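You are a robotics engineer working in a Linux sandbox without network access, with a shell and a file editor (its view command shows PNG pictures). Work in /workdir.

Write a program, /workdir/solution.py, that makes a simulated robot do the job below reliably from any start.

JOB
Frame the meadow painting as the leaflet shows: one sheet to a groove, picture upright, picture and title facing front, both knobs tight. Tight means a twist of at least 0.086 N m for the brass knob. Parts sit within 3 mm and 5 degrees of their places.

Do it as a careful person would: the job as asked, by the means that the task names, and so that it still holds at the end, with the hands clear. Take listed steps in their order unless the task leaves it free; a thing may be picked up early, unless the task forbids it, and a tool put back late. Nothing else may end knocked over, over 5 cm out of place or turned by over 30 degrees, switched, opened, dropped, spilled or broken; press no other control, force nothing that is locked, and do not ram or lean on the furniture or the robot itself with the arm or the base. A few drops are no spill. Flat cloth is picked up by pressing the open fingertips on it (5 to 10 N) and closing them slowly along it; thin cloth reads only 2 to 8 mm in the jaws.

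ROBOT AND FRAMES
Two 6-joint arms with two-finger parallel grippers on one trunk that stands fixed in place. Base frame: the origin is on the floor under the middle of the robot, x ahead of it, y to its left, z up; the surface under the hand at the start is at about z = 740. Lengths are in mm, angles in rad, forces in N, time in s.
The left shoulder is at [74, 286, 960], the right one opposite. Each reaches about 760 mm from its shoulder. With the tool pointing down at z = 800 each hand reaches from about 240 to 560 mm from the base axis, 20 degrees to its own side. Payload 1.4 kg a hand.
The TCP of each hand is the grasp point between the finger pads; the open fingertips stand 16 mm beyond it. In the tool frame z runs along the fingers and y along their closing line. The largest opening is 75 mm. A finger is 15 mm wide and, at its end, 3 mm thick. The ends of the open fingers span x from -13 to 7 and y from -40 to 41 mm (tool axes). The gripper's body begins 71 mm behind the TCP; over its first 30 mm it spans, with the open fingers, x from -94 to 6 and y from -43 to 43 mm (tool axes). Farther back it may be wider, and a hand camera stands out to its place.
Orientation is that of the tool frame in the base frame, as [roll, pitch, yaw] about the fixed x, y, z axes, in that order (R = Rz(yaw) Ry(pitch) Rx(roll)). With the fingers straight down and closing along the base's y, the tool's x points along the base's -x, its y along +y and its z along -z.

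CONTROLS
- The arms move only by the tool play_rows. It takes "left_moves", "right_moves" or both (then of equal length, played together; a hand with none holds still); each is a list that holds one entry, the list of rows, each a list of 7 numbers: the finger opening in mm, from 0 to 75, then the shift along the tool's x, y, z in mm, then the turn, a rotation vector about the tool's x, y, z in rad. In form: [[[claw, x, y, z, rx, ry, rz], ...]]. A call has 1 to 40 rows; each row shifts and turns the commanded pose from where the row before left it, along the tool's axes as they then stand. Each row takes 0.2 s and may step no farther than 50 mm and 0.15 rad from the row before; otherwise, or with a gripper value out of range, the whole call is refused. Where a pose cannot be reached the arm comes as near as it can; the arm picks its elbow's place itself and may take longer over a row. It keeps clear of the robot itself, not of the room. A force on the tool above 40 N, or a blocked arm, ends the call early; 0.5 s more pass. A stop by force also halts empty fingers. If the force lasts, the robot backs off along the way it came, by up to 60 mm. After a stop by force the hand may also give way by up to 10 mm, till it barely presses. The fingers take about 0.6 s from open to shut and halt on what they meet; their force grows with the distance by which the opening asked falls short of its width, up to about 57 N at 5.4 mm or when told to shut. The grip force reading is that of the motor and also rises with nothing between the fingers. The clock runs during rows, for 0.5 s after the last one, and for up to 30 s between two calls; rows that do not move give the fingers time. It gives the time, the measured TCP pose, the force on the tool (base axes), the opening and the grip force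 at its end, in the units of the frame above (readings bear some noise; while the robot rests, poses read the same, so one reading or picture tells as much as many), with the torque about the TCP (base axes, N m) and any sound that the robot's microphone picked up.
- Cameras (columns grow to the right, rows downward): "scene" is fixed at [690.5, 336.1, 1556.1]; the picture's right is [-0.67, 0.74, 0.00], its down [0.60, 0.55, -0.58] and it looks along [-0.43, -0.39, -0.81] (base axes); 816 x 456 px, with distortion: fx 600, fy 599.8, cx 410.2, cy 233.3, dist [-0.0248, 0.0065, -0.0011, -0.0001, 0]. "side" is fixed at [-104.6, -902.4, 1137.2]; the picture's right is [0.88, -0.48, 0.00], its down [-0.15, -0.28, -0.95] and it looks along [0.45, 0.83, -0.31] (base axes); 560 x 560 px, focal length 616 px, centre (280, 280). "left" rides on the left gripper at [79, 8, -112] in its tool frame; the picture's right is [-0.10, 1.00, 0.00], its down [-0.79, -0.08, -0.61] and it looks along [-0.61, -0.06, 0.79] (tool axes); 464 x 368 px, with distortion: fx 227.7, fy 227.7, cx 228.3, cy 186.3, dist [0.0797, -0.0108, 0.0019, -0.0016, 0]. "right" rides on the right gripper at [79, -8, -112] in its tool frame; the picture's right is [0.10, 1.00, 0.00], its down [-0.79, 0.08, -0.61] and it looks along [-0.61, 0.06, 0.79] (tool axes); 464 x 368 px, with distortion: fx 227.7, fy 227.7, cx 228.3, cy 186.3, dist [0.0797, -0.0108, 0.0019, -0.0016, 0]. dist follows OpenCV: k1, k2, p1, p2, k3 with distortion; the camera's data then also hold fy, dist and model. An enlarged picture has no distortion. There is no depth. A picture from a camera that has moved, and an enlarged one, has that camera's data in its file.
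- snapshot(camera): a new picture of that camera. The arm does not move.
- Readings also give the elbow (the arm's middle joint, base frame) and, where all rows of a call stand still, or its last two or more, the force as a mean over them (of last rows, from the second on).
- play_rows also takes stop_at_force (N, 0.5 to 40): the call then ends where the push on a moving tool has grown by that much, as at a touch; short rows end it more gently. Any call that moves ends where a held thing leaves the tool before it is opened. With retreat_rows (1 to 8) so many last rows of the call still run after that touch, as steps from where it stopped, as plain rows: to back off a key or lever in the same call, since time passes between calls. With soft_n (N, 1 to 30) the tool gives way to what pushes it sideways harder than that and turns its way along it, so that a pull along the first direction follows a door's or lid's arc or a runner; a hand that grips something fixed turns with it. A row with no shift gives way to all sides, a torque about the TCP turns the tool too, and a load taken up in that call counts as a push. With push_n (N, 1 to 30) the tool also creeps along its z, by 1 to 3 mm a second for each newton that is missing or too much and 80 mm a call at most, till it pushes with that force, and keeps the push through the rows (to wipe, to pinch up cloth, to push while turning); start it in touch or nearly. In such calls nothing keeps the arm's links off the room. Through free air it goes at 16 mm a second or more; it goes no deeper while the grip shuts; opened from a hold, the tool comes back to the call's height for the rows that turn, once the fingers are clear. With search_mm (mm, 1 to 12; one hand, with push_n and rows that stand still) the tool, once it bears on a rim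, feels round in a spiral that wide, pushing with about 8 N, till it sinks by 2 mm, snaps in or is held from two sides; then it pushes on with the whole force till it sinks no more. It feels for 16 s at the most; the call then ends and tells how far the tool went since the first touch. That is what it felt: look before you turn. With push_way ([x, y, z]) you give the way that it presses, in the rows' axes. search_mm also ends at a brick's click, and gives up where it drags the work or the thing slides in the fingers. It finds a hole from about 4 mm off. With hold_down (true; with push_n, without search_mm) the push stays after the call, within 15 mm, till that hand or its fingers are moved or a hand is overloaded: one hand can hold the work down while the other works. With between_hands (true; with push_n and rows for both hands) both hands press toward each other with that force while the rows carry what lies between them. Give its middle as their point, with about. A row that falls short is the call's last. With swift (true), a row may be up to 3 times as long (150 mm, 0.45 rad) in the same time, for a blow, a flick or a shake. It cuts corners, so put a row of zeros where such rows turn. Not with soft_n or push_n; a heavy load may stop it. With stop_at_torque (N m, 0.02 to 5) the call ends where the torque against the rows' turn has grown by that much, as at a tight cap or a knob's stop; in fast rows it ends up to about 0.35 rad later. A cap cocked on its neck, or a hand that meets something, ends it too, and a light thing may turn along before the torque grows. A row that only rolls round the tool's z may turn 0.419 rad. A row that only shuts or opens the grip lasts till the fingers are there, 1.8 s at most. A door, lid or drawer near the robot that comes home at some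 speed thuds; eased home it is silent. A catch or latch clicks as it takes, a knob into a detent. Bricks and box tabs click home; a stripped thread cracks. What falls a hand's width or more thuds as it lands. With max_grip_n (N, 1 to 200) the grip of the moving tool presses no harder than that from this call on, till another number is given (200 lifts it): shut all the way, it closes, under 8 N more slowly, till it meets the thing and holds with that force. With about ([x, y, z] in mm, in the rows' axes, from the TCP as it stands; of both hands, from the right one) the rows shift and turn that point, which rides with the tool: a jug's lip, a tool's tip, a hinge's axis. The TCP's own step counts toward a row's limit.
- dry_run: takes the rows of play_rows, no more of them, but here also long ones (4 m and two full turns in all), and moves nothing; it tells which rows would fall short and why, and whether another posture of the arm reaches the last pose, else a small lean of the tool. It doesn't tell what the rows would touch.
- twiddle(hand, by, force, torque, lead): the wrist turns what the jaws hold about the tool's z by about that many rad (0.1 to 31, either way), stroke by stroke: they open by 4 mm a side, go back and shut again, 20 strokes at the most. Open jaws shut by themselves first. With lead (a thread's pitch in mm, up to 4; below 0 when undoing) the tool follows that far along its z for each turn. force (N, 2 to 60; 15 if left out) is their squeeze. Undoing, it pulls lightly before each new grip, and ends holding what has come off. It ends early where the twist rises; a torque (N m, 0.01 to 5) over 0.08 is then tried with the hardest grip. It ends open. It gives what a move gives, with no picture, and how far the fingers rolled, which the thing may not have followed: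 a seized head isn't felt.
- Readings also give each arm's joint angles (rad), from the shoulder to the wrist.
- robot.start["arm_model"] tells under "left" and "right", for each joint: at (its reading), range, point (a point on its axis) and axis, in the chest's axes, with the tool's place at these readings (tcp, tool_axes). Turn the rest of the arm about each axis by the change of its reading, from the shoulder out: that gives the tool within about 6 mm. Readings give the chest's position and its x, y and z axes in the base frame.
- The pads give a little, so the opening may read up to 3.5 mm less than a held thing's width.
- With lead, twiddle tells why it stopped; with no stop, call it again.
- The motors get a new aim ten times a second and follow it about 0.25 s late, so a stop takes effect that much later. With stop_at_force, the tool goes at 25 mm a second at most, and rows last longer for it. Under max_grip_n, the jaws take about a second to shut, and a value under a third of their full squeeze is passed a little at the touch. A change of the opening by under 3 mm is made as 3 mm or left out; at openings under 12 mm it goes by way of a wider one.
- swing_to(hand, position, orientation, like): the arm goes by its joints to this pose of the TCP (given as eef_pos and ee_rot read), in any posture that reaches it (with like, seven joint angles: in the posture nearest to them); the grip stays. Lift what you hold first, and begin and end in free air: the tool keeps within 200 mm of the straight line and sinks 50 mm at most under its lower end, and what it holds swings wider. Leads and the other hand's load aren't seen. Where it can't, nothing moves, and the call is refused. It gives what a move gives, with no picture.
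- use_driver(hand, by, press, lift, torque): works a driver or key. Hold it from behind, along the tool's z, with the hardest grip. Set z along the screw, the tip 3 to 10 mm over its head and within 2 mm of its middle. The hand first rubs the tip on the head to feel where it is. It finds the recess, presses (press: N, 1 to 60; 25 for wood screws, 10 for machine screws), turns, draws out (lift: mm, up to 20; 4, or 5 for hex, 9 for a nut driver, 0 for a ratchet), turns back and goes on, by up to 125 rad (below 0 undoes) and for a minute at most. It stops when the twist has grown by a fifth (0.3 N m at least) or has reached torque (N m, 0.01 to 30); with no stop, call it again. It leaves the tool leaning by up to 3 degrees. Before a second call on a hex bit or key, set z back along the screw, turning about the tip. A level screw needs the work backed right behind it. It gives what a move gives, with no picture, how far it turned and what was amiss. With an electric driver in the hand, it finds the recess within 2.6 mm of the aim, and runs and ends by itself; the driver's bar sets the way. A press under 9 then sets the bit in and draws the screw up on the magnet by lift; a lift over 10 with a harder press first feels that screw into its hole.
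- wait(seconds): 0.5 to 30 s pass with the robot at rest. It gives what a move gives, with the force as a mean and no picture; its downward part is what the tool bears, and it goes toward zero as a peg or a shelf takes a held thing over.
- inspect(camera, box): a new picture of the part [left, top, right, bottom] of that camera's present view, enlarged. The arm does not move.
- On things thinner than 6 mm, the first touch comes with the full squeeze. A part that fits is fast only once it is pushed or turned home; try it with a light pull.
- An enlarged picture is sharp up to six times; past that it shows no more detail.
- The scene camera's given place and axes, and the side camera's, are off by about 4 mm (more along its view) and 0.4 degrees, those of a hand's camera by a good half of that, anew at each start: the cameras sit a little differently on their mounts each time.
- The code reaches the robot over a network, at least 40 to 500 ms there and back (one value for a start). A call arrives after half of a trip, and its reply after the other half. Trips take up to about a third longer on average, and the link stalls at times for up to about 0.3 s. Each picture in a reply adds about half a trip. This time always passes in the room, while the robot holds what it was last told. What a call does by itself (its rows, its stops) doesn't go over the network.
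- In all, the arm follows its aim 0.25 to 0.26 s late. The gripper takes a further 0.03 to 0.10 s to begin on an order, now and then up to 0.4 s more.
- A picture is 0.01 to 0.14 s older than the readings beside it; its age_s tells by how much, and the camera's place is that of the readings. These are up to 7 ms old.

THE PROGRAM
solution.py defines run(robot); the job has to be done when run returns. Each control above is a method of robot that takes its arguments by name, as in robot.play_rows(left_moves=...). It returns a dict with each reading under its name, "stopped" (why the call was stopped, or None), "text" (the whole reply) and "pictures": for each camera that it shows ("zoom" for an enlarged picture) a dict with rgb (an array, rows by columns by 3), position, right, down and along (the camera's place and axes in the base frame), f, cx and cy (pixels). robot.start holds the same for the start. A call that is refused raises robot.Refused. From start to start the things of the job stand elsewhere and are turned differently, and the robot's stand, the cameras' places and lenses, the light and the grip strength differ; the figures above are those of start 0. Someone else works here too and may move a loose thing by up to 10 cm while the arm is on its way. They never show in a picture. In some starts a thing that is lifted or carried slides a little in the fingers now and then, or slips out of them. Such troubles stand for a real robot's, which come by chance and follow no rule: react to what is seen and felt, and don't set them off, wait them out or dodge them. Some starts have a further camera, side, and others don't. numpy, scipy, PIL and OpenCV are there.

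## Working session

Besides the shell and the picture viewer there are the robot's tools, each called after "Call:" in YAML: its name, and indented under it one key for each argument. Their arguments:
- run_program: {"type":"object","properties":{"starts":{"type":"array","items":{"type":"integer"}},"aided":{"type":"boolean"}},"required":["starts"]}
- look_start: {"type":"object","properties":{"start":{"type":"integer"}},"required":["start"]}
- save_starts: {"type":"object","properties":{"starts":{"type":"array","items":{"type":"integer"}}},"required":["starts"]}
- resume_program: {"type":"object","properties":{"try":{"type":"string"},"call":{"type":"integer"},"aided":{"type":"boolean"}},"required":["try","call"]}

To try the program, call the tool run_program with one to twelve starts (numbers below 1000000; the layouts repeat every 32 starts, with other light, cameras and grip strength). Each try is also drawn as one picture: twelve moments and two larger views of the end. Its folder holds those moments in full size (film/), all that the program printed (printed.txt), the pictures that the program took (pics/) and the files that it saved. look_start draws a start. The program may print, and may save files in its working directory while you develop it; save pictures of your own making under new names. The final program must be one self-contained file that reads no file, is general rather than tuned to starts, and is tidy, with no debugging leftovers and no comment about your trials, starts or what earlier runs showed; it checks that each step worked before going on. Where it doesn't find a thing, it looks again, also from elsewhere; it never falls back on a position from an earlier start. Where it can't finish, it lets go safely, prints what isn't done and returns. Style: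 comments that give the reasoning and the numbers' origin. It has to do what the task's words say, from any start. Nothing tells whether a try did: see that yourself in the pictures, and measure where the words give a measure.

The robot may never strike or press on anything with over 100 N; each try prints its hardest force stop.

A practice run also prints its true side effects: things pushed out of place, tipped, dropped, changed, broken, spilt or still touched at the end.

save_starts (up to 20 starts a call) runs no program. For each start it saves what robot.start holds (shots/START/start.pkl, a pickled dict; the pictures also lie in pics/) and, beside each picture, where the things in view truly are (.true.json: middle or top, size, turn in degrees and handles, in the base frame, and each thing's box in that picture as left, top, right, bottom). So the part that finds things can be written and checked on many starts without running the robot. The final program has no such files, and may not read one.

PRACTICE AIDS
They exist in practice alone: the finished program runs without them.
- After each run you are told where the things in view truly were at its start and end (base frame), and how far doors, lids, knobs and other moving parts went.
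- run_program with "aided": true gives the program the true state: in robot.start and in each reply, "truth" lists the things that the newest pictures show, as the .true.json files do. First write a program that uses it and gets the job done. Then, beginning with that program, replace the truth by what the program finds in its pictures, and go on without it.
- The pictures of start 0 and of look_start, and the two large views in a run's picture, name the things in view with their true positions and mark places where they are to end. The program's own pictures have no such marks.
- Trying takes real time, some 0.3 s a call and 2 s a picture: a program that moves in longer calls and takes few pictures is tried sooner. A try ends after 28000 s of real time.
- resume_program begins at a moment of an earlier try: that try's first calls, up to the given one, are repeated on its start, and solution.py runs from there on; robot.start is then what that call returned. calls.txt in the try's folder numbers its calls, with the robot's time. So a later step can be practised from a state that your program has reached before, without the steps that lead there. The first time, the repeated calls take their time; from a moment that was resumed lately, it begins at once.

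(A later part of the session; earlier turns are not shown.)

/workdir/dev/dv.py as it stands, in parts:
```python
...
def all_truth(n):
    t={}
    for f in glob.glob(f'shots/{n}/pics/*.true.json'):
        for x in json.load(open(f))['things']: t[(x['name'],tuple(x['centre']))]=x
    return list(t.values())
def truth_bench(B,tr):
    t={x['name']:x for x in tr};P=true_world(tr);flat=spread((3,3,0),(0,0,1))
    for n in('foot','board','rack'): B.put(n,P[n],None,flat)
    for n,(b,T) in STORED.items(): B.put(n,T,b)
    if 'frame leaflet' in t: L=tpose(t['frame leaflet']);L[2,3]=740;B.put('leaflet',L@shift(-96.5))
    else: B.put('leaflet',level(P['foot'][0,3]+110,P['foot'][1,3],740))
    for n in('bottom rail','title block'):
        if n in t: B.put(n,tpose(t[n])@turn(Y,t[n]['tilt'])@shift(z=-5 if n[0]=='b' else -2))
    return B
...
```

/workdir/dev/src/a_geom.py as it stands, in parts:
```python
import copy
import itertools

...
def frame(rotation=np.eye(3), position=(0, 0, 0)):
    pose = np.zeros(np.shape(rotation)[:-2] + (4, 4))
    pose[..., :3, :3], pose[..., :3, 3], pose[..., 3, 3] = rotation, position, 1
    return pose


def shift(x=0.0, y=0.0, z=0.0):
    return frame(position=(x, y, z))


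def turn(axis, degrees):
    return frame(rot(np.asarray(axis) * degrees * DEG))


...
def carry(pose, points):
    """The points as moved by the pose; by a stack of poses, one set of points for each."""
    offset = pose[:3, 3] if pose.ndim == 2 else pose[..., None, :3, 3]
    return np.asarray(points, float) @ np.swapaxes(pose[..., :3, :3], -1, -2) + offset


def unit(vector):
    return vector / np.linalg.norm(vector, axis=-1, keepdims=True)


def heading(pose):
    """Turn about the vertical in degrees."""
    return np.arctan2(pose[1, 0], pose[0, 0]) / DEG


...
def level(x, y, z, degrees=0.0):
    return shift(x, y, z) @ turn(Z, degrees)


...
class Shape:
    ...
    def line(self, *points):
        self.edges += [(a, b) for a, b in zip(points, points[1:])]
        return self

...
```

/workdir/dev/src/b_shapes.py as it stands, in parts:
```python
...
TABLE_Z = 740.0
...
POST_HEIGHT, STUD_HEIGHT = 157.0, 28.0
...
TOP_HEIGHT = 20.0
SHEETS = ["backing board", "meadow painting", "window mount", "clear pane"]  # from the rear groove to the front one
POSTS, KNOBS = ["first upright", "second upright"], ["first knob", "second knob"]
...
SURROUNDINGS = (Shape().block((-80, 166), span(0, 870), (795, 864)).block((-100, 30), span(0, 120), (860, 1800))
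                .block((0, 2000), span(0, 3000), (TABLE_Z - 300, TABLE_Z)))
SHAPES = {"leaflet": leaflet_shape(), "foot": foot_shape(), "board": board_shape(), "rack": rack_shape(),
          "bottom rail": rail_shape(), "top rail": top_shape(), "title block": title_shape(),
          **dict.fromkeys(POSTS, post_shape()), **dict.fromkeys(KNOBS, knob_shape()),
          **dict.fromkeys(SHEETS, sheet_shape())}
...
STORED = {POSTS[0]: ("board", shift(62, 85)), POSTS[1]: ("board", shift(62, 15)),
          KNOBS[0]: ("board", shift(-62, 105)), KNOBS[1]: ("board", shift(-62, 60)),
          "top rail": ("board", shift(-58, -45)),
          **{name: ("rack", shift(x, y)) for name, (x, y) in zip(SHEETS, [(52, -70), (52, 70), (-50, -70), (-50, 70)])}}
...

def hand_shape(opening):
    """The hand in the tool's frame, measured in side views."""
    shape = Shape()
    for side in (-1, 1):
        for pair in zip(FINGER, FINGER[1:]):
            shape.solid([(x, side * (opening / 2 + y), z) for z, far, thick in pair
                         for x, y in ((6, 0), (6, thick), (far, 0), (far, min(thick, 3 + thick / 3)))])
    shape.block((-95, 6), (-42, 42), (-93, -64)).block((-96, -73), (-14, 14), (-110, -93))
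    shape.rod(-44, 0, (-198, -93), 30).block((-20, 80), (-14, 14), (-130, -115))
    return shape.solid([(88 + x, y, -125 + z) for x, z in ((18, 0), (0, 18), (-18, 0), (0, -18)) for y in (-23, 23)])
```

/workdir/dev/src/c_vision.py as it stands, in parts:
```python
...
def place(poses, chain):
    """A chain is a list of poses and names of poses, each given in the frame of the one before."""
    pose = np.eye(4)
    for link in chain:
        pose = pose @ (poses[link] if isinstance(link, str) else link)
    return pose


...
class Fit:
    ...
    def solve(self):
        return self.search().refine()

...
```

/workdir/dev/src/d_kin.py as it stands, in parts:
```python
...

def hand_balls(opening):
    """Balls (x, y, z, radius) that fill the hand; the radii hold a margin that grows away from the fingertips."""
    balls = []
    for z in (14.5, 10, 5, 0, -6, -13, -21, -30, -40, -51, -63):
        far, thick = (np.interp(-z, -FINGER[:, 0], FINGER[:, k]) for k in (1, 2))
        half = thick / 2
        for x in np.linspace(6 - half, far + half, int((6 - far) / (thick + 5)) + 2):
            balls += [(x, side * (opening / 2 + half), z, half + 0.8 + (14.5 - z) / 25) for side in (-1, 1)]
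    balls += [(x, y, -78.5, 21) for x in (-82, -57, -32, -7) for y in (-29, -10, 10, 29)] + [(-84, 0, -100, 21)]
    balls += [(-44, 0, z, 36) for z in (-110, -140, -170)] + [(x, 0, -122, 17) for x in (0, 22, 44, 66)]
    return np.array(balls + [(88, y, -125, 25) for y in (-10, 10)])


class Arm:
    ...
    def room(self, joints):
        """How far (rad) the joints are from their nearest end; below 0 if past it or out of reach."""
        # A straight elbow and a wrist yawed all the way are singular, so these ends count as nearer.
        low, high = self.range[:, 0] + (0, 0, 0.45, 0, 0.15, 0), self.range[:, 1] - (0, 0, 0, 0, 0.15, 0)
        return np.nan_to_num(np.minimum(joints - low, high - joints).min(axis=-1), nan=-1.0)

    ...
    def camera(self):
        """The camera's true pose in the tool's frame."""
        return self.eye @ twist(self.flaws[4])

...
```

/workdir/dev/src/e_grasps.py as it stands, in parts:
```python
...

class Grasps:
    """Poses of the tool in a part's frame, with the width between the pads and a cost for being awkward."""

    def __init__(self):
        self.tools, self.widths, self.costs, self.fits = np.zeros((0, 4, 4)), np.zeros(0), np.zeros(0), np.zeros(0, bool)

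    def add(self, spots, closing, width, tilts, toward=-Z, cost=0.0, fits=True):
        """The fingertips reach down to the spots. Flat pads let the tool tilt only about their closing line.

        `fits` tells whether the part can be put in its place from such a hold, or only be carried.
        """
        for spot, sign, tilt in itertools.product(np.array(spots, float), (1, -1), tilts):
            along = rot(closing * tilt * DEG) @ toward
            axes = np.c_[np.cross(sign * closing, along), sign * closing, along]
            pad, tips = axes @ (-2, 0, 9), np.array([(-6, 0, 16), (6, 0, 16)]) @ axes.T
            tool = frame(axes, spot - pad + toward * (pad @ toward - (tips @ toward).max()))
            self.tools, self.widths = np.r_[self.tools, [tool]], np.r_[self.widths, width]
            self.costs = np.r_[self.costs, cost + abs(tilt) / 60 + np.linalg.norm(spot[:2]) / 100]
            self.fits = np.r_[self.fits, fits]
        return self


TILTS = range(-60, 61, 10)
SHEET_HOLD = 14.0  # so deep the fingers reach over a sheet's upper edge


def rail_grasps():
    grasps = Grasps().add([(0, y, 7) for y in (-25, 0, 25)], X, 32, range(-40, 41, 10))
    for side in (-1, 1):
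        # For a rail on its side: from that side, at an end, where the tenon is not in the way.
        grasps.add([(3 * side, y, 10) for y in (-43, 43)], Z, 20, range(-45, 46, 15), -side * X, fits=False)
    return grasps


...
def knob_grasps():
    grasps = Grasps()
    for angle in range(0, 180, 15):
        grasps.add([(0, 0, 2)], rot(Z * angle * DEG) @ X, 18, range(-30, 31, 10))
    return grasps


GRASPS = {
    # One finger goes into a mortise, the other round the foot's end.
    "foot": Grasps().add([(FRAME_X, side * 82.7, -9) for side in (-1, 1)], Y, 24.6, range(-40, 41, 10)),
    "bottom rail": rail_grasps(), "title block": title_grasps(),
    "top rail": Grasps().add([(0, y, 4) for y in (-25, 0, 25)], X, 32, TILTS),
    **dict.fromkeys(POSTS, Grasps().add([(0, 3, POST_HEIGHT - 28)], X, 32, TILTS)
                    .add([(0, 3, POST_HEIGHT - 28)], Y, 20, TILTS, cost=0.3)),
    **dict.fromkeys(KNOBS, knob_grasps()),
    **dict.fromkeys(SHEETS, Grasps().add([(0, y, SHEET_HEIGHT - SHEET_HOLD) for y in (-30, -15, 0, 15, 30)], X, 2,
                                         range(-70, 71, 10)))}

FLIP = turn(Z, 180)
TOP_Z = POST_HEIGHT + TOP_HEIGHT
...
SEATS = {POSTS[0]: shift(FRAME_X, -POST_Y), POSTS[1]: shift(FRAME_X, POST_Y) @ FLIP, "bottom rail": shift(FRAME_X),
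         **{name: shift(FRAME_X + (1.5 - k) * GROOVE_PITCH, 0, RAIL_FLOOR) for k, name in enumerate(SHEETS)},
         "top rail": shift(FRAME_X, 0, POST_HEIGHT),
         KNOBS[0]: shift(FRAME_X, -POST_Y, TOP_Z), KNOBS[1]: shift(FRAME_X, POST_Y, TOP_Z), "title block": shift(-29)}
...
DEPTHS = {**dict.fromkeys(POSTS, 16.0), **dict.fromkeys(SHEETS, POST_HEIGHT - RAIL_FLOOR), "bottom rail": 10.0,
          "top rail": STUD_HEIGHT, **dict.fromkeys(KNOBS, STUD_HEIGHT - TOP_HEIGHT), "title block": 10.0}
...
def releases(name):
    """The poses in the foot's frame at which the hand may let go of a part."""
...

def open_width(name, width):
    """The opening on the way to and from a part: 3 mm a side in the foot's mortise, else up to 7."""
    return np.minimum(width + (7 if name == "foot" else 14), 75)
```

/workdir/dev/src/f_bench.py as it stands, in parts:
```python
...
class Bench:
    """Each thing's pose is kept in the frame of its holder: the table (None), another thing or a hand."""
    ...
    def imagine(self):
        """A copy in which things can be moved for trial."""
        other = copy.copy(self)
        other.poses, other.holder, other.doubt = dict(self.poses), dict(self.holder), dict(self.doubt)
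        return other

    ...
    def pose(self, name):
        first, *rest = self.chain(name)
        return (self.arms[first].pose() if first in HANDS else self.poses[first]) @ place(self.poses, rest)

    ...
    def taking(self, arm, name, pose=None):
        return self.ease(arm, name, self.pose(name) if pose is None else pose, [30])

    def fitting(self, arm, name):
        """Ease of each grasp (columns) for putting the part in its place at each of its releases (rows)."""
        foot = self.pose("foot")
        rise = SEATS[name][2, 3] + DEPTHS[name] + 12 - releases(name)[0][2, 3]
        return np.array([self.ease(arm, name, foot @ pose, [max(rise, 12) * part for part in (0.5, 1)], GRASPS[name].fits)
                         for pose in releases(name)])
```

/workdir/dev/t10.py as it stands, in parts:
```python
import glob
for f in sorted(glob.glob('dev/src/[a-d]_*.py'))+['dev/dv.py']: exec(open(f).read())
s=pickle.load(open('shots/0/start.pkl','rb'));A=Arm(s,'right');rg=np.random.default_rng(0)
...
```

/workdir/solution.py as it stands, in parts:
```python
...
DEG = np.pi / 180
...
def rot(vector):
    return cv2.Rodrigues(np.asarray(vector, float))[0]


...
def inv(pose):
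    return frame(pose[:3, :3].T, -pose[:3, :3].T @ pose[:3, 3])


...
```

```bash
cd /workdir && cat > dev/t11.py <<'EOF'
import glob
for f in sorted(glob.glob('dev/src/[a-f]_*.py'))+['dev/dv.py']: exec(open(f).read())
def arc(T,n):
    best=0,0,''
    for a in T.arms.values():
        for tilt in (0,-10,10,-20,20,-30,30):
            g=Grasps().add([(0,0,2)],X,18,[tilt]).tools[0];ang=np.arange(0,720,10)
            P=T.pose('foot')@SEATS[n]@frame(rot(np.outer(ang*DEG,Z)))@g
            q=a.solve(shift(z=10)@P);ok=a.room(q)>0.1;run=0
            for o in ok:
                run=run+1 if o else 0
                if run*10>best[0]+15: best=run*10,tilt,a.hand[0]
    return best
for st in range(int(sys.argv[1]),int(sys.argv[2])):
    s=pickle.load(open(f'shots/{st}/start.pkl','rb'));B=truth_bench(Bench(s),all_truth(st));F=B.pose('foot')
    take={};T=B.imagine();T.holder.pop('foot')
    for n in SEATS:
        if n in STORED: take[n]=[T.taking(a,n) for a in T.arms.values()];T.holder.pop(n)
    print(st,'foot',F[:2,3],round(heading(F)),'take',*[''.join('.' if e.max()<=0 else str(min(9,int(e.max()*10))) for e in take[n]) for n in take],'foot',[round(B.taking(a,'foot').max(),1) for a in B.arms.values()])
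    for G in [F]+[level(x,F[1,3],762) for x in (450,415,380,350) if x<F[0,3]-10]:
        T=B.imagine();T.put('foot',G);out=[]
        for n in SEATS:
            e=[np.minimum(T.fitting(a,n),take[n][k] if n in take else 1).max() for k,a in enumerate(T.arms.values())]
            out.append(''.join('.' if v<=0 else str(min(9,int(v*10))) for v in e));T.put(n,SEATS[n],'foot')
        print('   ',int(G[0,3]),*out,*[arc(T,n) for n in KNOBS])
EOF
python dev/t11.py 0 10 > /tmp/a.txt 2>&1 & python dev/t11.py 10 20 > /tmp/b.txt 2>&1; wait; cat /tmp/a.txt /tmp/b.txt
```

```text
0 foot [ 380. -136.] 2 take .9 .9 99 99 99 99 .9 .9 .9 foot [np.float64(1.0), np.float64(1.0)]
    380 .9 .9 25 .9 99 .9 99 .9 .9 .9 5. (240, 0, 'r') (220, -10, 'r')
    350 .9 .9 34 .9 99 49 99 .9 .9 .9 .. (240, 0, 'r') (240, 0, 'r')
1 foot [458. -36.] -6 take .9 .9 99 9. 99 99 .9 99 .9 foot [np.float64(1.0), np.float64(1.0)]
    458 .9 .1 .5 .9 3. .9 .9 .9 .9 .9 99 (160, -20, 'r') (120, -30, 'l')
    415 .9 .5 45 .9 9. 49 99 .9 99 .9 99 (200, -10, 'r') (160, -30, 'l')
    380 .9 .7 55 99 9. 99 99 .9 99 .9 .. (220, 0, 'r') (160, -10, 'l')
    350 .9 .7 55 99 9. 99 99 .9 99 .9 .. (240, 0, 'r') (220, -10, 'l')
2 foot [ 491. -113.] 9 take .9 .9 9. 9. 99 99 .9 .9 .9 foot [np.float64(1.0), np.float64(1.0)]
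    491 .9 .9 55 .. 6. .. 9. .6 .9 .9 99 (140, -20, 'r') (120, -30, 'r')
    450 .9 .9 55 .. 9. .9 96 .9 .9 .9 99 (200, -10, 'r') (140, -30, 'r')
    415 .9 .9 55 .. 9. .9 99 .9 .9 .9 99 (220, 0, 'r') (160, -20, 'r')
    380 .9 .9 55 .. 9. .9 99 .9 .9 .9 2. (220, 0, 'r') (200, -10, 'r')
    350 .9 .9 55 8. 9. 99 99 .9 .9 .9 .. (240, 0, 'r') (220, -10, 'r')
3 foot [512. -26.] 8 take .9 .9 99 7. 99 99 .9 99 .9 foot [np.float64(1.0), np.float64(1.0)]
    512 .9 .. 25 .. .. .. .. .7 .9 .. 99 (120, -30, 'r') (100, -30, 'l')
    450 .9 .. 45 .8 .. .9 .. .9 09 .9 99 (160, -30, 'r') (140, -30, 'l')
    415 .9 .. 55 .8 .. 49 2. .9 99 .9 99 (180, -10, 'r') (160, -20, 'l')
    380 .9 .1 55 98 0. 99 9. .9 99 .9 .. (220, -10, 'r') (180, -10, 'l')
    350 .9 .1 55 98 0. 99 9. .9 99 .9 .. (240, 0, 'r') (220, -10, 'l')
4 foot [459.  77.] -4 take 99 99 9. 9. 99 9. 99 99 99 foot [np.float64(1.0), np.float64(1.0)]
    459 99 .. 55 .. .. .9 .. 95 99 9. 99 (120, -30, 'l') (160, -20, 'l')
    415 99 .. 25 1. 2. 49 .. 99 99 9. 99 (140, -20, 'l') (220, -10, 'l')
    380 99 .. 45 8. 2. 99 1. 99 99 97 .1 (160, -20, 'l') (240, 0, 'l')
    350 99 .. 55 9. 3. 99 1. 99 99 99 .. (200, -10, 'l') (240, 0, 'l')
5 foot [504.  16.] -12 take .9 .9 99 9. 99 99 .9 99 .9 foot [np.float64(1.0), np.float64(1.0)]
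    504 .9 .. 35 .9 .. .9 .. .9 .9 .. 99 (120, -30, 'r') (100, -30, 'l')
    450 .9 .. 25 .9 .. 09 .. .9 99 .7 99 (140, -30, 'r') (140, -20, 'l')
    415 .9 .. 45 29 .. 59 .. .9 99 .9 99 (160, -20, 'r') (180, -10, 'l')
    380 .9 .. 55 99 .. 99 0. .9 99 .9 .. (200, -10, 'r') (220, -10, 'l')
    350 .9 .. 55 99 .. 99 4. .9 99 .9 .. (220, -10, 'r') (240, 0, 'l')
6 foot [ 414. -136.] -19 take .9 .9 99 99 99 99 .9 .9 .9 foot [np.float64(1.0), np.float64(1.0)]
    414 .9 .9 25 .9 .9 .9 .9 .9 .9 .9 99 (240, 0, 'r') (160, -20, 'r')
    380 .9 .9 25 .9 99 .9 99 .9 .9 .9 3. (240, 0, 'r') (220, -10, 'r')
    350 .9 .9 24 .9 99 49 99 .9 .9 .9 .. (240, 0, 'r') (240, 0, 'r')
7 foot [382. -61.] 7 take 99 .9 99 99 99 99 .9 99 .9 foot [np.float64(1.0), np.float64(1.0)]
    382 99 .9 45 99 86 99 69 .9 99 .9 7. (220, 0, 'r') (160, -20, 'l')
    350 99 .9 45 99 98 99 99 .9 99 .9 .. (220, 0, 'r') (180, -10, 'l')
8 foot [442.   3.] -11 take 99 .9 99 9. 99 99 99 99 99 foot [np.float64(1.0), np.float64(1.0)]
    442 49 .1 55 .9 .. .9 .. 99 99 99 99 (160, -20, 'r') (140, -20, 'l')
    415 99 .3 15 29 .. 59 2. 99 99 99 99 (160, -10, 'r') (160, -10, 'l')
    380 09 .6 55 99 3. 99 3. 99 99 99 .. (220, -10, 'r') (220, -10, 'l')
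    350 09 .8 55 99 3. 99 5. 99 99 99 .. (220, 0, 'r') (240, 0, 'l')
9 foot [495.  17.] -9 take .9 .9 99 9. 99 9. .9 99 99 foot [np.float64(1.0), np.float64(1.0)]
    495 .9 .. 45 .9 .. .9 .. .9 29 9. 99 (120, -30, 'r') (120, -30, 'l')
    450 .9 .. 55 .9 .. 09 .. .9 99 97 99 (140, -30, 'r') (140, -20, 'l')
    415 .9 .. 55 .9 .. 49 .. .9 99 99 99 (160, -20, 'r') (180, -10, 'l')
    380 .9 .. 55 39 .. 89 .. .9 99 99 .. (200, -10, 'r') (220, -10, 'l')
    350 .9 .. 54 39 .. 89 .. .9 99 99 .. (220, -10, 'r') (240, 0, 'l')
10 foot [453. -22.] 7 take 99 .9 9. 9. 99 99 .9 99 19 foot [np.float64(1.0), np.float64(1.0)]
    453 99 .9 45 .. 9. .9 9. .9 .9 19 99 (140, -20, 'r') (140, -30, 'l')
    415 99 .9 55 0. 9. 59 9. .9 99 19 99 (180, -10, 'r') (160, -20, 'l')
    380 99 .9 55 9. 9. 99 9. .9 99 19 .. (220, -10, 'r') (180, -10, 'l')
    350 99 .9 55 9. 9. 99 9. .9 99 19 .. (240, 0, 'r') (220, -10, 'l')
11 foot [435. -67.] -1 take 99 .9 99 99 99 99 .9 99 .9 foot [np.float64(1.0), np.float64(1.0)]
    435 99 .9 55 .9 .6 .9 .9 .9 .9 .9 99 (200, -10, 'r') (140, -30, 'l')
    415 99 .9 55 .9 .6 .9 .9 .9 .9 .9 99 (220, -10, 'r') (140, -30, 'l')
    380 99 .9 55 39 .6 69 .9 .9 99 .9 0. (240, 0, 'r') (160, -20, 'l')
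    350 99 .9 55 89 .6 99 .9 .9 99 .9 .. (220, 0, 'r') (180, -10, 'l')
12 foot [ 379. -122.] -3 take .9 .9 99 99 99 99 .9 .9 .9 foot [np.float64(1.0), np.float64(1.0)]
    379 .9 .9 45 .9 59 .9 39 .9 .9 .9 .. (240, 0, 'r') (200, -10, 'r')
    350 .9 .9 25 49 99 99 79 .9 .9 .9 .. (240, 0, 'r') (220, 0, 'r')
13 foot [447. -16.] 9 take 89 .9 99 9. 99 99 .9 99 .9 foot [np.float64(1.0), np.float64(1.0)]
    447 .9 .9 15 .7 .. 79 .7 .9 49 .9 99 (140, -20, 'r') (140, -20, 'l')
    415 89 .9 15 19 .. 59 .9 .9 99 .9 99 (180, -10, 'r') (160, -20, 'l')
    380 89 .9 45 99 .. 99 .9 .9 99 .9 .. (220, -10, 'r') (200, -10, 'l')
    350 .9 .9 55 99 0. 99 29 .9 99 .9 .. (240, 0, 'r') (220, -10, 'l')
14 foot [438.  34.] -2 take 99 39 9. 9. 99 9. 99 99 99 foot [np.float64(1.0), np.float64(1.0)]
    438 99 .. 55 .. 4. 09 1. 99 99 92 99 (140, -20, 'r') (160, -20, 'l')
    415 99 .. 55 1. 4. 59 6. 99 99 99 99 (160, -30, 'r') (180, -10, 'l')
    380 99 .3 55 9. 8. 99 9. 99 99 99 .. (160, -30, 'l') (220, 0, 'l')
    350 99 .3 55 9. 8. 99 9. 99 99 99 .. (220, -10, 'r') (240, 0, 'l')
15 foot [ 445. -140.] 0 take .9 .9 99 99 99 99 .9 .9 .9 foot [np.float64(1.0), np.float64(1.0)]
    445 .9 .8 25 .7 65 .9 99 .9 .9 .9 99 (220, -10, 'r') (140, -20, 'r')
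    415 .9 .8 45 .9 96 .9 99 .9 .9 .9 99 (240, 0, 'r') (180, -10, 'r')
    380 .9 .8 55 .9 96 .9 99 .9 .9 .9 3. (240, 0, 'r') (220, -10, 'r')
    350 .9 .8 54 .9 96 29 99 .9 .9 .9 .. (240, 0, 'r') (240, 0, 'r')
16 foot [ 545. -140.] 0 take .9 .9 9. 9. 99 99 .9 .9 .9 foot [np.float64(1.0), np.float64(1.0)]
    545 .9 .. .5 .. .. .. .. .. .9 .9 99 (120, -30, 'r') (80, -30, 'r')
    450 .9 .. 55 .. 6. .8 86 .9 .9 .9 99 (200, -10, 'r') (140, -20, 'r')
    415 .9 .. 55 .. 9. .9 97 .9 .9 .9 99 (240, 0, 'r') (160, -10, 'r')
    380 .9 .. 55 .. 9. .9 98 .9 .9 .9 3. (240, 0, 'r') (220, -10, 'r')
    350 .9 .. 54 .. 9. 29 99 .9 .9 .9 .. (240, 0, 'r') (240, 0, 'r')
17 foot [419.  53.] -4 take 99 79 9. 9. 99 9. 99 99 99 foot [np.float64(1.0), np.float64(1.0)]
    419 99 .. 45 .. 1. 29 1. 99 99 9. 99 (140, -30, 'l') (200, -10, 'l')
    380 99 .. 55 9. 3. 99 5. 99 99 99 .. (160, -30, 'l') (220, 0, 'l')
    350 99 .2 55 9. 3. 99 5. 99 99 99 .. (200, -10, 'r') (240, 0, 'l')
18 foot [406. -53.] 8 take 99 .9 99 97 99 99 .9 99 69 foot [np.float64(1.0), np.float64(1.0)]
    406 99 .9 55 99 36 99 29 .9 69 69 99 (200, -10, 'r') (160, -30, 'l')
    380 99 .9 55 99 57 99 29 .9 99 69 .. (220, 0, 'r') (160, -20, 'l')
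    350 99 .9 55 99 97 99 59 .9 99 69 .. (240, 0, 'r') (200, -10, 'l')
19 foot [ 444. -118.] 9 take .9 .9 99 99 99 99 .9 .9 .9 foot [np.float64(1.0), np.float64(1.0)]
    444 .9 .4 45 .. .. .. .. .9 .9 .9 99 (180, -10, 'r') (160, -30, 'r')
    415 .9 .4 45 .9 .6 .9 .9 .9 .9 .9 99 (240, 0, 'r') (160, -20, 'r')
    380 .9 .4 55 .9 .9 .9 59 .9 .9 .9 2. (220, 0, 'r') (200, -10, 'r')
    350 .9 .4 55 69 29 99 59 .9 .9 .9 .. (240, 0, 'r') (220, 0, 'r')
```

```bash
cd /workdir && sed -i 's/for y in (-30, -15, 0, 15, 30)\], X, 2,/for y in (-42, -22, 0, 22, 42)], X, 2,/; s/range(-70, 71, 10)))}/range(-80, 81, 10)))}/' dev/src/e_grasps.py && python - <<'EOF'
s=open('dev/t11.py').read()
s=s.replace("for x in (450,415,380,350) if x<F[0,3]-10]","for x in [np.clip(420,F[0,3]-42,F[0,3]+42)] if abs(x-F[0,3])>10]")
s=s.replace("e=[np.minimum(T.fitting(a,n),take[n][k] if n in take else 1).max() for k,a in enumerate(T.arms.values())]","e=[T.fitting(a,n).max() for k,a in enumerate(T.arms.values())]")
s=s.replace("    print(st,'foot'","    if 0:print(st,'foot'").replace("print('   ',int(G[0,3])","print(st,int(G[0,3]),int(G[1,3])")
open('dev/t12.py','w').write(s)
EOF
python dev/t12.py 0 10 > /tmp/a.txt 2>&1 & python dev/t12.py 10 20 > /tmp/b.txt 2>&1; wait; cat /tmp/a.txt /tmp/b.txt
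```

```text
0 380 -136 99 99 25 99 99 99 99 99 .9 99 5. (240, 0, 'r') (220, -10, 'r')
0 420 -136 99 99 55 99 99 99 99 99 .9 99 99 (240, 0, 'r') (160, -10, 'r')
1 458 -36 99 99 .5 99 99 99 99 99 .9 99 99 (160, -20, 'r') (120, -30, 'l')
1 420 -36 99 99 35 99 99 99 99 99 99 99 99 (180, -10, 'r') (160, -30, 'l')
2 491 -113 99 99 55 3. 9. 9. 9. 96 .9 59 99 (140, -20, 'r') (120, -30, 'r')
2 449 -113 99 99 55 69 99 99 99 99 .9 99 99 (200, -10, 'r') (140, -20, 'r')
3 512 -26 99 99 25 9. 9. 9. 9. 99 .9 9. 99 (120, -30, 'r') (100, -30, 'l')
3 470 -26 99 99 25 99 99 99 99 99 .9 99 99 (140, -20, 'r') (140, -30, 'l')
4 459 77 99 99 55 99 99 99 99 99 99 9. 99 (120, -30, 'l') (160, -20, 'l')
4 420 77 99 99 25 99 99 99 99 99 99 9. 99 (140, -20, 'l') (220, -10, 'l')
5 504 16 99 99 35 .9 .9 .9 .9 99 .9 9. 99 (120, -30, 'r') (100, -30, 'l')
5 462 16 99 99 25 99 99 99 99 99 99 9. 99 (140, -30, 'r') (140, -20, 'l')
6 414 -136 99 99 25 .9 09 09 39 99 .9 99 99 (240, 0, 'r') (160, -20, 'r')
7 382 -61 99 99 45 99 99 99 99 99 99 99 7. (220, 0, 'r') (160, -20, 'l')
7 420 -61 99 99 55 99 99 99 99 99 09 99 99 (200, -10, 'r') (140, -30, 'l')
8 442 3 99 99 55 89 89 89 99 99 99 99 99 (160, -20, 'r') (140, -20, 'l')
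8 420 3 99 99 15 99 99 99 99 99 99 99 99 (160, -20, 'r') (160, -10, 'l')
9 495 17 99 99 45 .9 .9 .9 69 99 29 9. 99 (120, -30, 'r') (120, -30, 'l')
9 453 17 99 99 55 99 99 99 99 99 99 95 99 (140, -30, 'r') (140, -20, 'l')
10 453 -22 99 99 45 98 99 99 99 99 .9 99 99 (140, -20, 'r') (140, -30, 'l')
10 420 -22 99 99 55 99 99 99 99 99 99 99 99 (160, -10, 'r') (160, -20, 'l')
11 435 -67 99 99 55 99 99 99 99 99 .9 99 99 (200, -10, 'r') (140, -30, 'l')
11 420 -67 99 99 55 99 99 99 99 99 .9 99 99 (220, -10, 'r') (140, -30, 'l')
12 379 -122 99 99 45 99 99 99 99 99 .9 99 .. (240, 0, 'r') (200, -10, 'r')
12 420 -122 99 99 25 99 99 99 99 99 .9 99 99 (240, 0, 'r') (160, -20, 'r')
13 447 -16 99 99 15 98 98 99 99 99 49 99 99 (140, -20, 'r') (140, -20, 'l')
13 420 -16 99 99 15 99 99 99 99 99 99 99 99 (160, -10, 'r') (160, -20, 'l')
14 438 34 99 99 55 99 99 99 99 99 99 92 99 (140, -20, 'r') (160, -20, 'l')
14 420 34 99 99 55 99 99 99 99 99 99 99 99 (160, -30, 'r') (180, -10, 'l')
15 445 -140 99 99 25 99 99 99 99 99 .9 99 99 (220, -10, 'r') (140, -20, 'r')
15 420 -140 99 99 45 99 99 99 99 99 .9 99 99 (240, 0, 'r') (160, -10, 'r')
16 545 -140 .9 99 .5 .. 8. 9. .. .7 .9 .9 99 (120, -30, 'r') (80, -30, 'r')
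16 503 -140 .9 99 45 .6 96 96 .6 99 .9 .9 99 (140, -20, 'r') (120, -30, 'r')
17 419 53 99 99 45 99 99 99 99 99 99 9. 99 (140, -30, 'l') (200, -10, 'l')
18 406 -53 99 99 55 99 99 99 99 99 69 99 99 (200, -10, 'r') (160, -30, 'l')
18 420 -53 99 99 55 99 99 99 99 99 19 99 99 (200, -10, 'r') (140, -20, 'l')
19 444 -118 99 99 45 9. 90 92 92 99 .9 99 99 (180, -10, 'r') (160, -30, 'r')
19 420 -118 99 99 45 99 99 99 99 99 .9 99 99 (240, 0, 'r') (160, -20, 'r')
```

```bash
cd /workdir
python - <<'EOF'
s=open('/workdir/dev/src/e_grasps.py').read()
a=s.index('class Grasps:');b=s.index('TILTS =')
s=s[:a]+'''class Grasps:
    """Poses of the tool in a part's frame, with the width between the pads and a cost for being awkward."""

    def __init__(self, tools=(), widths=(), costs=(), fits=()):
        self.tools, self.widths = np.reshape(tools, (-1, 4, 4)), np.reshape(widths, -1)
        self.costs, self.fits = np.reshape(costs, -1), np.reshape(fits, -1).astype(bool)

    def __getitem__(self, pick):
        return Grasps(self.tools[pick], self.widths[pick], self.costs[pick], self.fits[pick])

    def add(self, spots, closing, width, tilts, toward=-Z, cost=0.0, fits=True):
        """The fingertips reach as far as the spots. Flat pads let the tool tilt only about their closing line.

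        `fits` tells whether the part can be put in its place from such a hold, or only be carried.
        """
        for spot, sign, tilt in itertools.product(np.array(spots, float), (1, -1), tilts):
            along = rot(closing * tilt * DEG) @ toward
            axes = np.c_[np.cross(sign * closing, along), sign * closing, along]
            pad, tips = axes @ (-2, 0, 9), np.array([(-6, 0, 16), (6, 0, 16)]) @ axes.T
            tool = frame(axes, spot - pad + toward * (pad @ toward - (tips @ toward).max()))
            self.tools, self.widths = np.r_[self.tools, [tool]], np.r_[self.widths, width]
            self.costs = np.r_[self.costs, cost + abs(tilt) / 60 + np.linalg.norm(spot[:2]) / 100]
            self.fits = np.r_[self.fits, fits]
        return self


'''+s[b:]
s=s.replace('''def rail_grasps():''','''def post_grasps():
    grasps = Grasps()
    for closing, width, across in ((X, 32, Y), (Y, 20, X)):
        grasps.add([(0, 3, POST_HEIGHT - 26)], closing, width, TILTS, cost=0.3 * closing[1])
        for side, z in itertools.product((-1, 1), (50, 90, 130)):
            grasps.add([(0, 3, z) + 9 * side * across], closing, width, range(-45, 46, 15), side * across, cost=1.0)
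    return grasps


def rail_grasps():''')
s=s.replace('''    **dict.fromkeys(POSTS, Grasps().add([(0, 3, POST_HEIGHT - 28)], X, 32, TILTS)
                    .add([(0, 3, POST_HEIGHT - 28)], Y, 20, TILTS, cost=0.3)),
    **dict.fromkeys(KNOBS, knob_grasps()),
''','''    **dict.fromkeys(POSTS, post_grasps()), **dict.fromkeys(KNOBS, knob_grasps()),
''').replace('for y in (-25, 0, 25)], X, 32, TILTS)','for y in (-45, -22, 0, 22, 45)], X, 32, TILTS)')
open('/workdir/dev/src/e_grasps.py','w').write(s)
EOF
cat > dev/src/f_bench.py <<'EOF'


# ---------------------------------------------------------------------------
# What is known of the bench, and planning on it
# ---------------------------------------------------------------------------

BACK_OFF = 32.0  # the hand comes to a part, and leaves it, by this far along its fingers
LIFT = 32.0  # enough to draw any part out of its slot
GOOD = 0.45  # an ease from which on a move has all the room that it needs
BEADS = {name: shape.beads() for name, shape in SHAPES.items()}


class Trouble(Exception):
    """A step did not go as planned."""


class Bench:
    """Each thing's pose is kept in the frame of its holder: the table (None), another thing or a hand."""

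    def __init__(self, start):
        self.arms = {hand: Arm(start, hand) for hand in HANDS}
        self.poses, self.holder = {}, {}
        self.margin = 12.0  # kept from everything on the way
        self.random = np.random.default_rng(0)

    def imagine(self):
        """A copy in which things can be moved for trial."""
        other = copy.copy(self)
        other.poses, other.holder = dict(self.poses), dict(self.holder)
        return other

    def chain(self, name):
        return [] if name is None else self.chain(self.holder.get(name)) + [name]

    def pose(self, name):
        first, *rest = self.chain(name)
        return (self.arms[first].pose() if first in HANDS else self.poses[first]) @ place(self.poses, rest)

    def put(self, name, pose, holder=None):
        self.poses[name], self.holder[name] = pose, holder

    def things(self, holder):
        return [name for name in self.holder if self.holder[name] == holder]

    def other(self, arm):
        return self.arms[HANDS[arm.hand == HANDS[0]]]

    # Keeping clear -----------------------------------------------------------

    def tool_balls(self, arm):
        """The balls of the hand and of what it holds."""
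        balls = [hand_balls(arm.opening)]
        for name in self.things(arm.hand):
            balls.append(np.c_[carry(self.poses[name], BEADS[name]), np.zeros(len(BEADS[name]))])
        return np.concatenate(balls)

    def company(self, arm, postures=None):
        """The balls of an arm as it stands, or at these postures, for the other arm to keep off."""
        middles, radii = arm.balls(arm.joints[None] if postures is None else postures, self.tool_balls(arm))
        return middles.reshape(-1, 3), np.tile(radii, len(middles))

    def clearance(self, arm, joints, tool_balls, ignore=(), company=None):
        """For each posture, the least distance from the things, from the arm's own links and from the company."""
        middles, radii = arm.balls(joints, tool_balls)
        outer, tool = slice(6, None), slice(len(arm.limbs), None)  # the first six balls stay high above the bench
        gaps = [SURROUNDINGS.gap(middles[:, outer]) - radii[outer]]
        for name in self.holder:
            if name not in ignore and self.chain(name)[0] not in HANDS:
                gaps.append(SHAPES[name].gap(carry(inv(self.pose(name)), middles[:, outer])) - radii[outer])
        gaps += [np.linalg.norm(middles[:, tool] - middles[:, k, None], axis=2) - radii[tool] - radii[k] for k in range(6)]
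        if company is not None:
            between = cdist(middles.reshape(-1, 3), company[0]) - company[1]
            gaps.append(between.min(axis=1).reshape(len(joints), -1) - radii)
        return np.min([gap.min(axis=1) for gap in gaps], axis=0)

    def path(self, arm, goal):
        """Postures from the present one to the goal, with free straight ways between them: a lazy road map."""
        balls, company = self.tool_balls(arm), self.company(self.other(arm))
        ends = np.array([arm.joints, goal])
        tight = self.clearance(arm, ends, balls, company=company)
        if not tight[1] > -1:
            return None

        def free(a, b):
            way = np.linspace(a, b, int(np.linalg.norm((a - b) * LEVERS) / 10) + 3)
            # At its ends the way is closer to things than the margin, and has to draw away from them.
            need = np.minimum((tight - 1.5 + 0.12 * cdist(way * LEVERS, ends * LEVERS)).min(axis=1), self.margin)
            return all((self.clearance(arm, way[k::3], balls, company=company) > need[k::3]).all() for k in (1, 0, 2))

        if free(*ends):
            return ends
        for count in (150, 400, 1000):
            nodes = np.r_[ends, self.stops(arm, ends, count)]
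            nodes = nodes[np.r_[True, True, self.clearance(arm, nodes[2:], balls, company=company) > self.margin]]
            # The power makes short, likely free edges cheaper than long ones.
            lengths, known = cdist(nodes * LEVERS, nodes * LEVERS) ** 1.4, set()
            for _ in range(count):
                before = dijkstra(lengths, indices=0, return_predecessors=True)[1]
                if before[1] < 0:
                    break
                route = [1]
                while route[0] != 0:
                    route.insert(0, before[route[0]])
                for a, b in zip(route, route[1:]):
                    if (a, b) not in known and not free(nodes[a], nodes[b]):
                        lengths[a, b] = lengths[b, a] = 0
                        break
                    known.add((a, b))
                else:
                    for k in range(len(route) - 2, 0, -1):
                        if free(nodes[route[k - 1]], nodes[route[k + 1]]):
                            del route[k]
                    return nodes[route]
        return None

    def stops(self, arm, ends, count):
        """Postures to pass through: some above and beside the ends, some scattered about the line between them."""
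        near = frame(np.tile(np.eye(3), (count, 1, 1)), self.random.normal((0, 0, 50), 40, (count, 3)))
        near = arm.solve(near @ arm.pose(ends)[self.random.integers(2, size=count)])
        wide = ends[0] + self.random.random((2 * count, 1)) * (ends[1] - ends[0])
        wide += self.random.normal(0, 0.45, wide.shape) * self.random.random((2 * count, 1))
        stops = np.r_[near[:count // 3], wide]
        return stops[arm.room(stops) > 0.05][:count]

    # Choosing holds ----------------------------------------------------------

    def ease(self, arm, name, pose, lifts, grasps):
        """How well each grasp does for a part at that pose: 1 with room to spare, below 0 not at all.

        The hand has to get there along its fingers, and to reach the part as raised by each of the lifts.
        """
        tools = pose @ grasps.tools
        steps = [tools @ shift(z=-BACK_OFF * part) for part in (0, 0.5, 1)] + [shift(z=z) @ tools for z in lifts]
        joints = arm.solve(np.concatenate(steps)).reshape(len(steps), -1, 6)
        ease = np.minimum(arm.room(joints).min(axis=0) / 0.2 - 0.15, 1)
        for width in np.unique(grasps.widths[ease > 0]):
            pick = (ease > 0) & (grasps.widths == width)
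            gap = self.clearance(arm, joints[:, pick].reshape(-1, 6), hand_balls(open_width(name, width)), [name])
            # Fingertips come within two or three millimetres of a top or a neighbour in most holds.
            ease[pick] = np.minimum(ease[pick], 0.5 + gap.reshape(len(steps), -1).min(axis=0) / 2)
        return ease

    def taking(self, arm, name, pose=None, grasps=None):
        return self.ease(arm, name, self.pose(name) if pose is None else pose, [LIFT], grasps or GRASPS[name])

    def fitting(self, arm, name, grasps=None):
        """Ease of each grasp (columns) for putting the part in its place at each of its releases (rows)."""
        grasps, eases = grasps or GRASPS[name], []
        for release in releases(name):
            rise = hover(name, release)[2, 3] - release[2, 3]
            ease = self.ease(arm, name, self.pose("foot") @ release, [rise / 2, rise], grasps)
            eases.append(np.where(grasps.fits, ease, -1))
        return np.array(eases)

    def best_hold(self, name, pose=None):
        """Ease, arm and grasp with which one hand takes the part and puts it in its place."""
        return self.choose(name, {arm: np.minimum(self.taking(arm, name, pose), self.fitting(arm, name).max(axis=0))
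                                  for arm in self.arms.values()})

    def choose(self, name, eases):
        grasps = GRASPS[name]
        arm = max(eases, key=lambda arm: merit(eases[arm], grasps).max())
        best = merit(eases[arm], grasps).argmax()
        return eases[arm][best], arm, grasps[best]

    def meeting(self, name, giver, holds, eases):
        """Plan a hand-over from one of these holds: its ease, the hold, the other hand's grasp, the part's pose."""
        taker, grasps, best = self.other(giver), GRASPS[name], (-1, None, None, None)
        fitting = self.fitting(taker, name).max(axis=0)
        pairs = np.add.outer(merit(eases, holds), merit(fitting, grasps))
        order = zip(*np.unravel_index(np.argsort(-pairs, axis=None), pairs.shape))
        apart_enough = ((a, b) for a, b in order if min(eases[a], fitting[b]) > 0 and hands_gap(name, holds[a], grasps[b]) > 6)
        for a, b in itertools.islice(apart_enough, 12):
            ease, pose = self.mid_air(name, giver, holds[a], grasps[b])
            best = max(best, (min(ease, eases[a], fitting[b]), holds[a], grasps[b], pose), key=lambda plan: plan[0])
            if best[0] > GOOD:
                break
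        return best

    def mid_air(self, name, giver, hold, grasp, count=4000):
        """Ease and pose of a place for the part, between the arms and above the things, where both holds are in reach."""
        taker, middle = self.other(giver), (hold.tools[0, :3, 3] + grasp.tools[0, :3, 3]) / 2
        turns = Rotation.random(count, random_state=self.random).as_matrix()
        poses = frame(turns, self.random.uniform((270, -130, 960), (450, 130, 1130), (count, 3)) - turns @ middle)
        joints = [np.array([arm.solve(poses @ held.tools[0] @ shift(z=-back)) for back in (0, BACK_OFF)])
                  for arm, held in ((giver, hold), (taker, grasp))]
        room = np.minimum(giver.room(joints[0]), taker.room(joints[1])).min(axis=0)
        beads = np.c_[carry(inv(hold.tools[0]), BEADS[name]), np.zeros(len(BEADS[name]))]
        wide = [hand_balls(open_width(name, held.widths[0])) for held in (hold, grasp)]
        for k in np.argsort(-room)[:30]:
            if room[k] < 0.05:
                break
            limbs, radii = giver.balls(joints[0][:1, k], wide[0][:0])
            theirs, sizes = taker.balls(joints[1][:1, k], wide[1][:0])
            gaps = [self.clearance(giver, joints[0][:, k], np.r_[wide[0], beads], [name], (theirs[0], sizes)),
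                    self.clearance(taker, joints[1][:, k], wide[1], [name], (limbs[0], radii))]
            if np.min(gaps) > 20:
                return room[k] / 0.2 - 0.15, poses[k]
        return -1, None

    def stopover(self, name, arm, holds, eases):
        """Plan to stand the part on the table so that it can be taken anew: ease, the hold, the part's pose."""
        known = [carry(self.pose(base), SHAPES[base].corners)[:, :2] for base in ("foot", "board", "rack")]
        # Only the table between these three is known to be there.
        rim, best = ConvexHull(np.concatenate(known)).equations, (-1, None, None)
        stand = TABLE_Z + (DEPTHS[name] if name in ("title block", "bottom rail") else 0)
        spots = self.random.uniform(self.pose("foot")[:2, 3] - 300, self.pose("foot")[:2, 3] + 300, (4000, 2))
        spots = spots[(spots @ rim[:, :2].T + rim[:, 2]).max(axis=1) < 0]
        tops = [(x, y, self.pose("board")[2, 3] + stand - TABLE_Z) for x, y, _ in carry(self.pose("board"), BOARD_SPOTS)]
        for x, y, z in [(x, y, stand) for x, y in spots[:250]] + tops * 8:
            pose = level(x, y, z, self.random.uniform(-180, 180))
            beads = carry(shift(z=12) @ pose, BEADS[name])
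            if min(SHAPES[thing].gap(carry(inv(self.pose(thing)), beads)).min()
                   for thing in self.holder if thing != name) < 10:
                continue
            setting = np.minimum(eases, self.taking(arm, name, pose, holds))
            pick = merit(setting, holds).argmax()
            if setting[pick] > max(best[0], 0):
                best = max(best, (min(setting[pick], self.best_hold(name, pose)[0]), holds[pick], pose), key=lambda plan: plan[0])
                if best[0] > GOOD:
                    break
        return best

    def first_hold(self, name):
        """Ease, arm and grasp to take a part with: straight to its place if that is easy, else by way of a change of grip."""
        plans = [self.best_hold(name)]
        taking = {arm: self.taking(arm, name) for arm in self.arms.values()}
        for change in (self.meeting, self.stopover)[name in SMALL:2 if name not in POSTS + SHEETS else 1]:
            for arm in sorted(taking, key=lambda arm: -taking[arm].max()):
                if max(plan[0] for plan in plans) < GOOD and taking[arm].max() > 0:
                    ease, hold = change(name, arm, GRASPS[name], taking[arm])[:2]
                    # A change of grip is a risk of its own.
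                    plans.append((ease - 0.15 * (ease < GOOD), arm, hold))
        return max(plans, key=lambda plan: plan[0])

    # Choosing where to look from ---------------------------------------------

    def lookouts(self, arm, target, distances, company, count=3000):
        """Free postures, with the camera's place, at which the target shows above the fingers in the picture."""
        draw = self.random.uniform
        up, around = np.arcsin(draw(0.3, 1, count)), draw(0, 2 * np.pi, count)
        sight = -np.c_[np.cos(up) * np.cos(around), np.cos(up) * np.sin(around), np.sin(up)]
        ray = unit(np.c_[draw(-0.3, 0.3, count), draw(-0.45, -0.25, count), np.ones(count)])
        onto = unit(np.cross(ray, sight)) * np.arccos((ray * sight).sum(axis=1))[:, None]
        eyes = target - sight * draw(*distances, (count, 1))
        joints = arm.solve(frame(rot(sight * draw(-np.pi, np.pi, (count, 1))) @ rot(onto), eyes) @ inv(arm.camera()))
        keep = arm.room(joints) > 0.08
        keep[keep] = self.clearance(arm, joints[keep], self.tool_balls(arm), company=company) > self.margin + 8
        return joints[keep], eyes[keep]

    def screens(self, arm):
        """All that may hide something from this arm's camera: name, shape and pose."""
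        found = {name: (SHAPES[name], self.pose(name)) for name in self.holder if name != "clear pane"}
        return {**found, **{each.hand: (hand_shape(round(each.opening)), each.pose()) for each in self.arms.values()}}


def merit(eases, grasps):
    return np.minimum(eases, 0.7) - 0.12 * grasps.costs - 10 * (eases <= 0)


def hands_gap(name, hold, grasp):
    """Distance between two hands on one part, also while one of them comes or leaves with its fingers open."""
    balls = [hand_balls(open_width(name, held.widths[0])) for held in (hold, grasp)]
    gaps = []
    for backs in ((0, 0), (0, BACK_OFF), (BACK_OFF, 0)):
        a, b = (carry(held.tools[0] @ shift(z=-back), its[:, :3]) for held, back, its in zip((hold, grasp), backs, balls))
        gaps.append((cdist(a, b) - balls[0][:, 3:] - balls[1][:, 3]).min())
        if gaps[-1] < 0:
            break
    return min(gaps)
EOF
python - <<'EOF'
s=open('/workdir/dev/src/e_grasps.py').read()
s=s.replace('''def open_width(''','''def hover(name, release):
    """The pose from which a part goes down to that release, 12 mm clear of what it goes into."""
    return shift(z=max(SEATS[name][2, 3] + DEPTHS[name] - release[2, 3], 0) + 12) @ release


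def open_width(''')
s=s.replace('''FLIP = turn(Z, 180)''','''SMALL = KNOBS + ["title block"]  # too small for two hands
BOARD_SPOTS = [(-62, 80, 0), (-50, 20, 0), (0, 30, 0), (-20, -40, 0)]  # on the board, clear of its slots

FLIP = turn(Z, 180)''')
open('/workdir/dev/src/e_grasps.py','w').write(s)
for f,a,b in(('d_kin','def hand_balls','@functools.lru_cache(maxsize=None)\ndef hand_balls'),('b_shapes','def hand_shape','@functools.lru_cache(maxsize=None)\ndef hand_shape'),('a_geom','import itertools','import functools\nimport itertools')):
    s=open(f'/workdir/dev/src/{f}.py').read();open(f'/workdir/dev/src/{f}.py','w').write(s.replace(a,b,1))
s=open('/workdir/dev/dv.py').read().replace("B.put(n,P[n],None,flat)","B.put(n,P[n])");open('/workdir/dev/dv.py','w').write(s)
EOF
cat > dev/t13.py <<'EOF'
import glob
for f in sorted(glob.glob('dev/src/[a-f]_*.py'))+['dev/dv.py']: exec(open(f).read())
for st in range(int(sys.argv[1]),int(sys.argv[2])):
    s=pickle.load(open(f'shots/{st}/start.pkl','rb'));B=truth_bench(Bench(s),all_truth(st));F=B.pose('foot');t=time.time()
    x=np.clip(420,F[0,3]-42,F[0,3]+42) if not 410<F[0,3]<465 else F[0,3]
    B.put('foot',shift(x-F[0,3])@F);out=[]
    for n in SEATS:
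        if n in B.holder:
            d=B.best_hold(n)[0];e,a,g=B.first_hold(n);out.append(f"{a.hand[0]}{'' if d==e else '*'}{e:.1f}")
        else: out.append('?')
        B.put(n,SEATS[n],'foot')
    print(st,int(x),*out,round(time.time()-t))
EOF
export OMP_NUM_THREADS=1 OPENBLAS_NUM_THREADS=1; python dev/t13.py 0 10 > /tmp/a.txt 2>&1 & python dev/t13.py 10 20 > /tmp/b.txt 2>&1; wait; cat /tmp/a.txt /tmp/b.txt
```

```text
0 420 r1.0 r1.0 r0.5 r*1.0 l1.0 r0.8 l1.0 r0.7 r0.8 r0.7 r*1.0 6
1 458 r0.9 r*1.0 r0.5 l*1.0 l*1.0 r1.0 r0.7 r1.0 r0.9 r1.0 r*1.0 5
2 449 r0.8 r0.9 l-1.0 r*-0.1 l1.0 l-0.1 l1.0 r0.9 r0.8 r0.9 l*1.0 4
3 470 r0.8 r*1.0 r0.5 r0.5 l*0.3 l*0.7 r*1.0 r1.0 r0.8 r1.0 r*0.9 7
4 459 r1.0 r*1.0 r*0.5 l*1.0 l*0.7 r1.0 l*1.0 l1.0 l0.8 l0.9 r-0.4 5
5 462 r1.0 r*1.0 r0.5 l*0.7 l*0.6 r1.0 l*0.6 r1.0 r1.0 r*1.0 r1.0 6
6 414 r1.0 r1.0 r0.5 r1.0 r1.0 r1.0 r1.0 r1.0 r0.8 r0.8 l1.0 4
7 420 r1.0 r1.0 l*0.5 l*0.8 r0.6 r1.0 r1.0 r0.8 r0.9 r1.0 l*1.0 5
8 442 r1.0 r*1.0 r0.5 l*1.0 l*0.8 r1.0 l*1.0 r1.0 r1.0 l1.0 l*1.0 4
9 453 r0.8 r*1.0 r0.5 l*0.3 l*0.6 r1.0 r*0.7 r1.0 r1.0 l1.0 l1.0 6
10 453 r1.0 r1.0 r*0.5 l*0.5 l1.0 l*0.8 l1.0 r0.7 r0.9 r1.0 l*1.0 5
11 435 r0.8 r1.0 r0.5 l*1.0 r0.6 r1.0 r0.9 r1.0 r0.9 r0.9 l*1.0 4
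12 420 r1.0 r1.0 r0.5 r0.7 r0.8 r0.9 r0.9 r0.8 r1.0 r0.9 l1.0 4
13 447 r1.0 r0.9 r*0.2 r*0.5 l*0.6 r0.8 r0.7 r0.8 r1.0 r1.0 l1.0 8
14 438 r1.0 r*1.0 r0.5 l*1.0 l0.6 l*1.0 l*1.0 r1.0 r1.0 l1.0 r1.0 5
15 445 r0.8 r0.8 r0.5 r1.0 l0.8 r*0.9 r0.8 r0.9 r0.9 r1.0 l*1.0 7
16 503 r1.0 r*1.0 r0.5 r-0.6 l0.6 r*0.3 r0.6 r0.8 r1.0 r1.0 r1.0 3
17 419 r0.9 r*1.0 r*0.5 l*1.0 l*0.7 l*0.8 l*0.9 r1.0 l1.0 l0.9 l1.0 5
18 420 r1.0 r1.0 l*0.5 r1.0 l0.5 l0.8 r1.0 r0.8 r0.8 r1.0 r*1.0 4
19 444 r1.0 r0.5 r*0.5 r*1.0 r*1.0 r*1.0 r*1.0 r0.9 r0.7 r1.0 l*1.0 4
```

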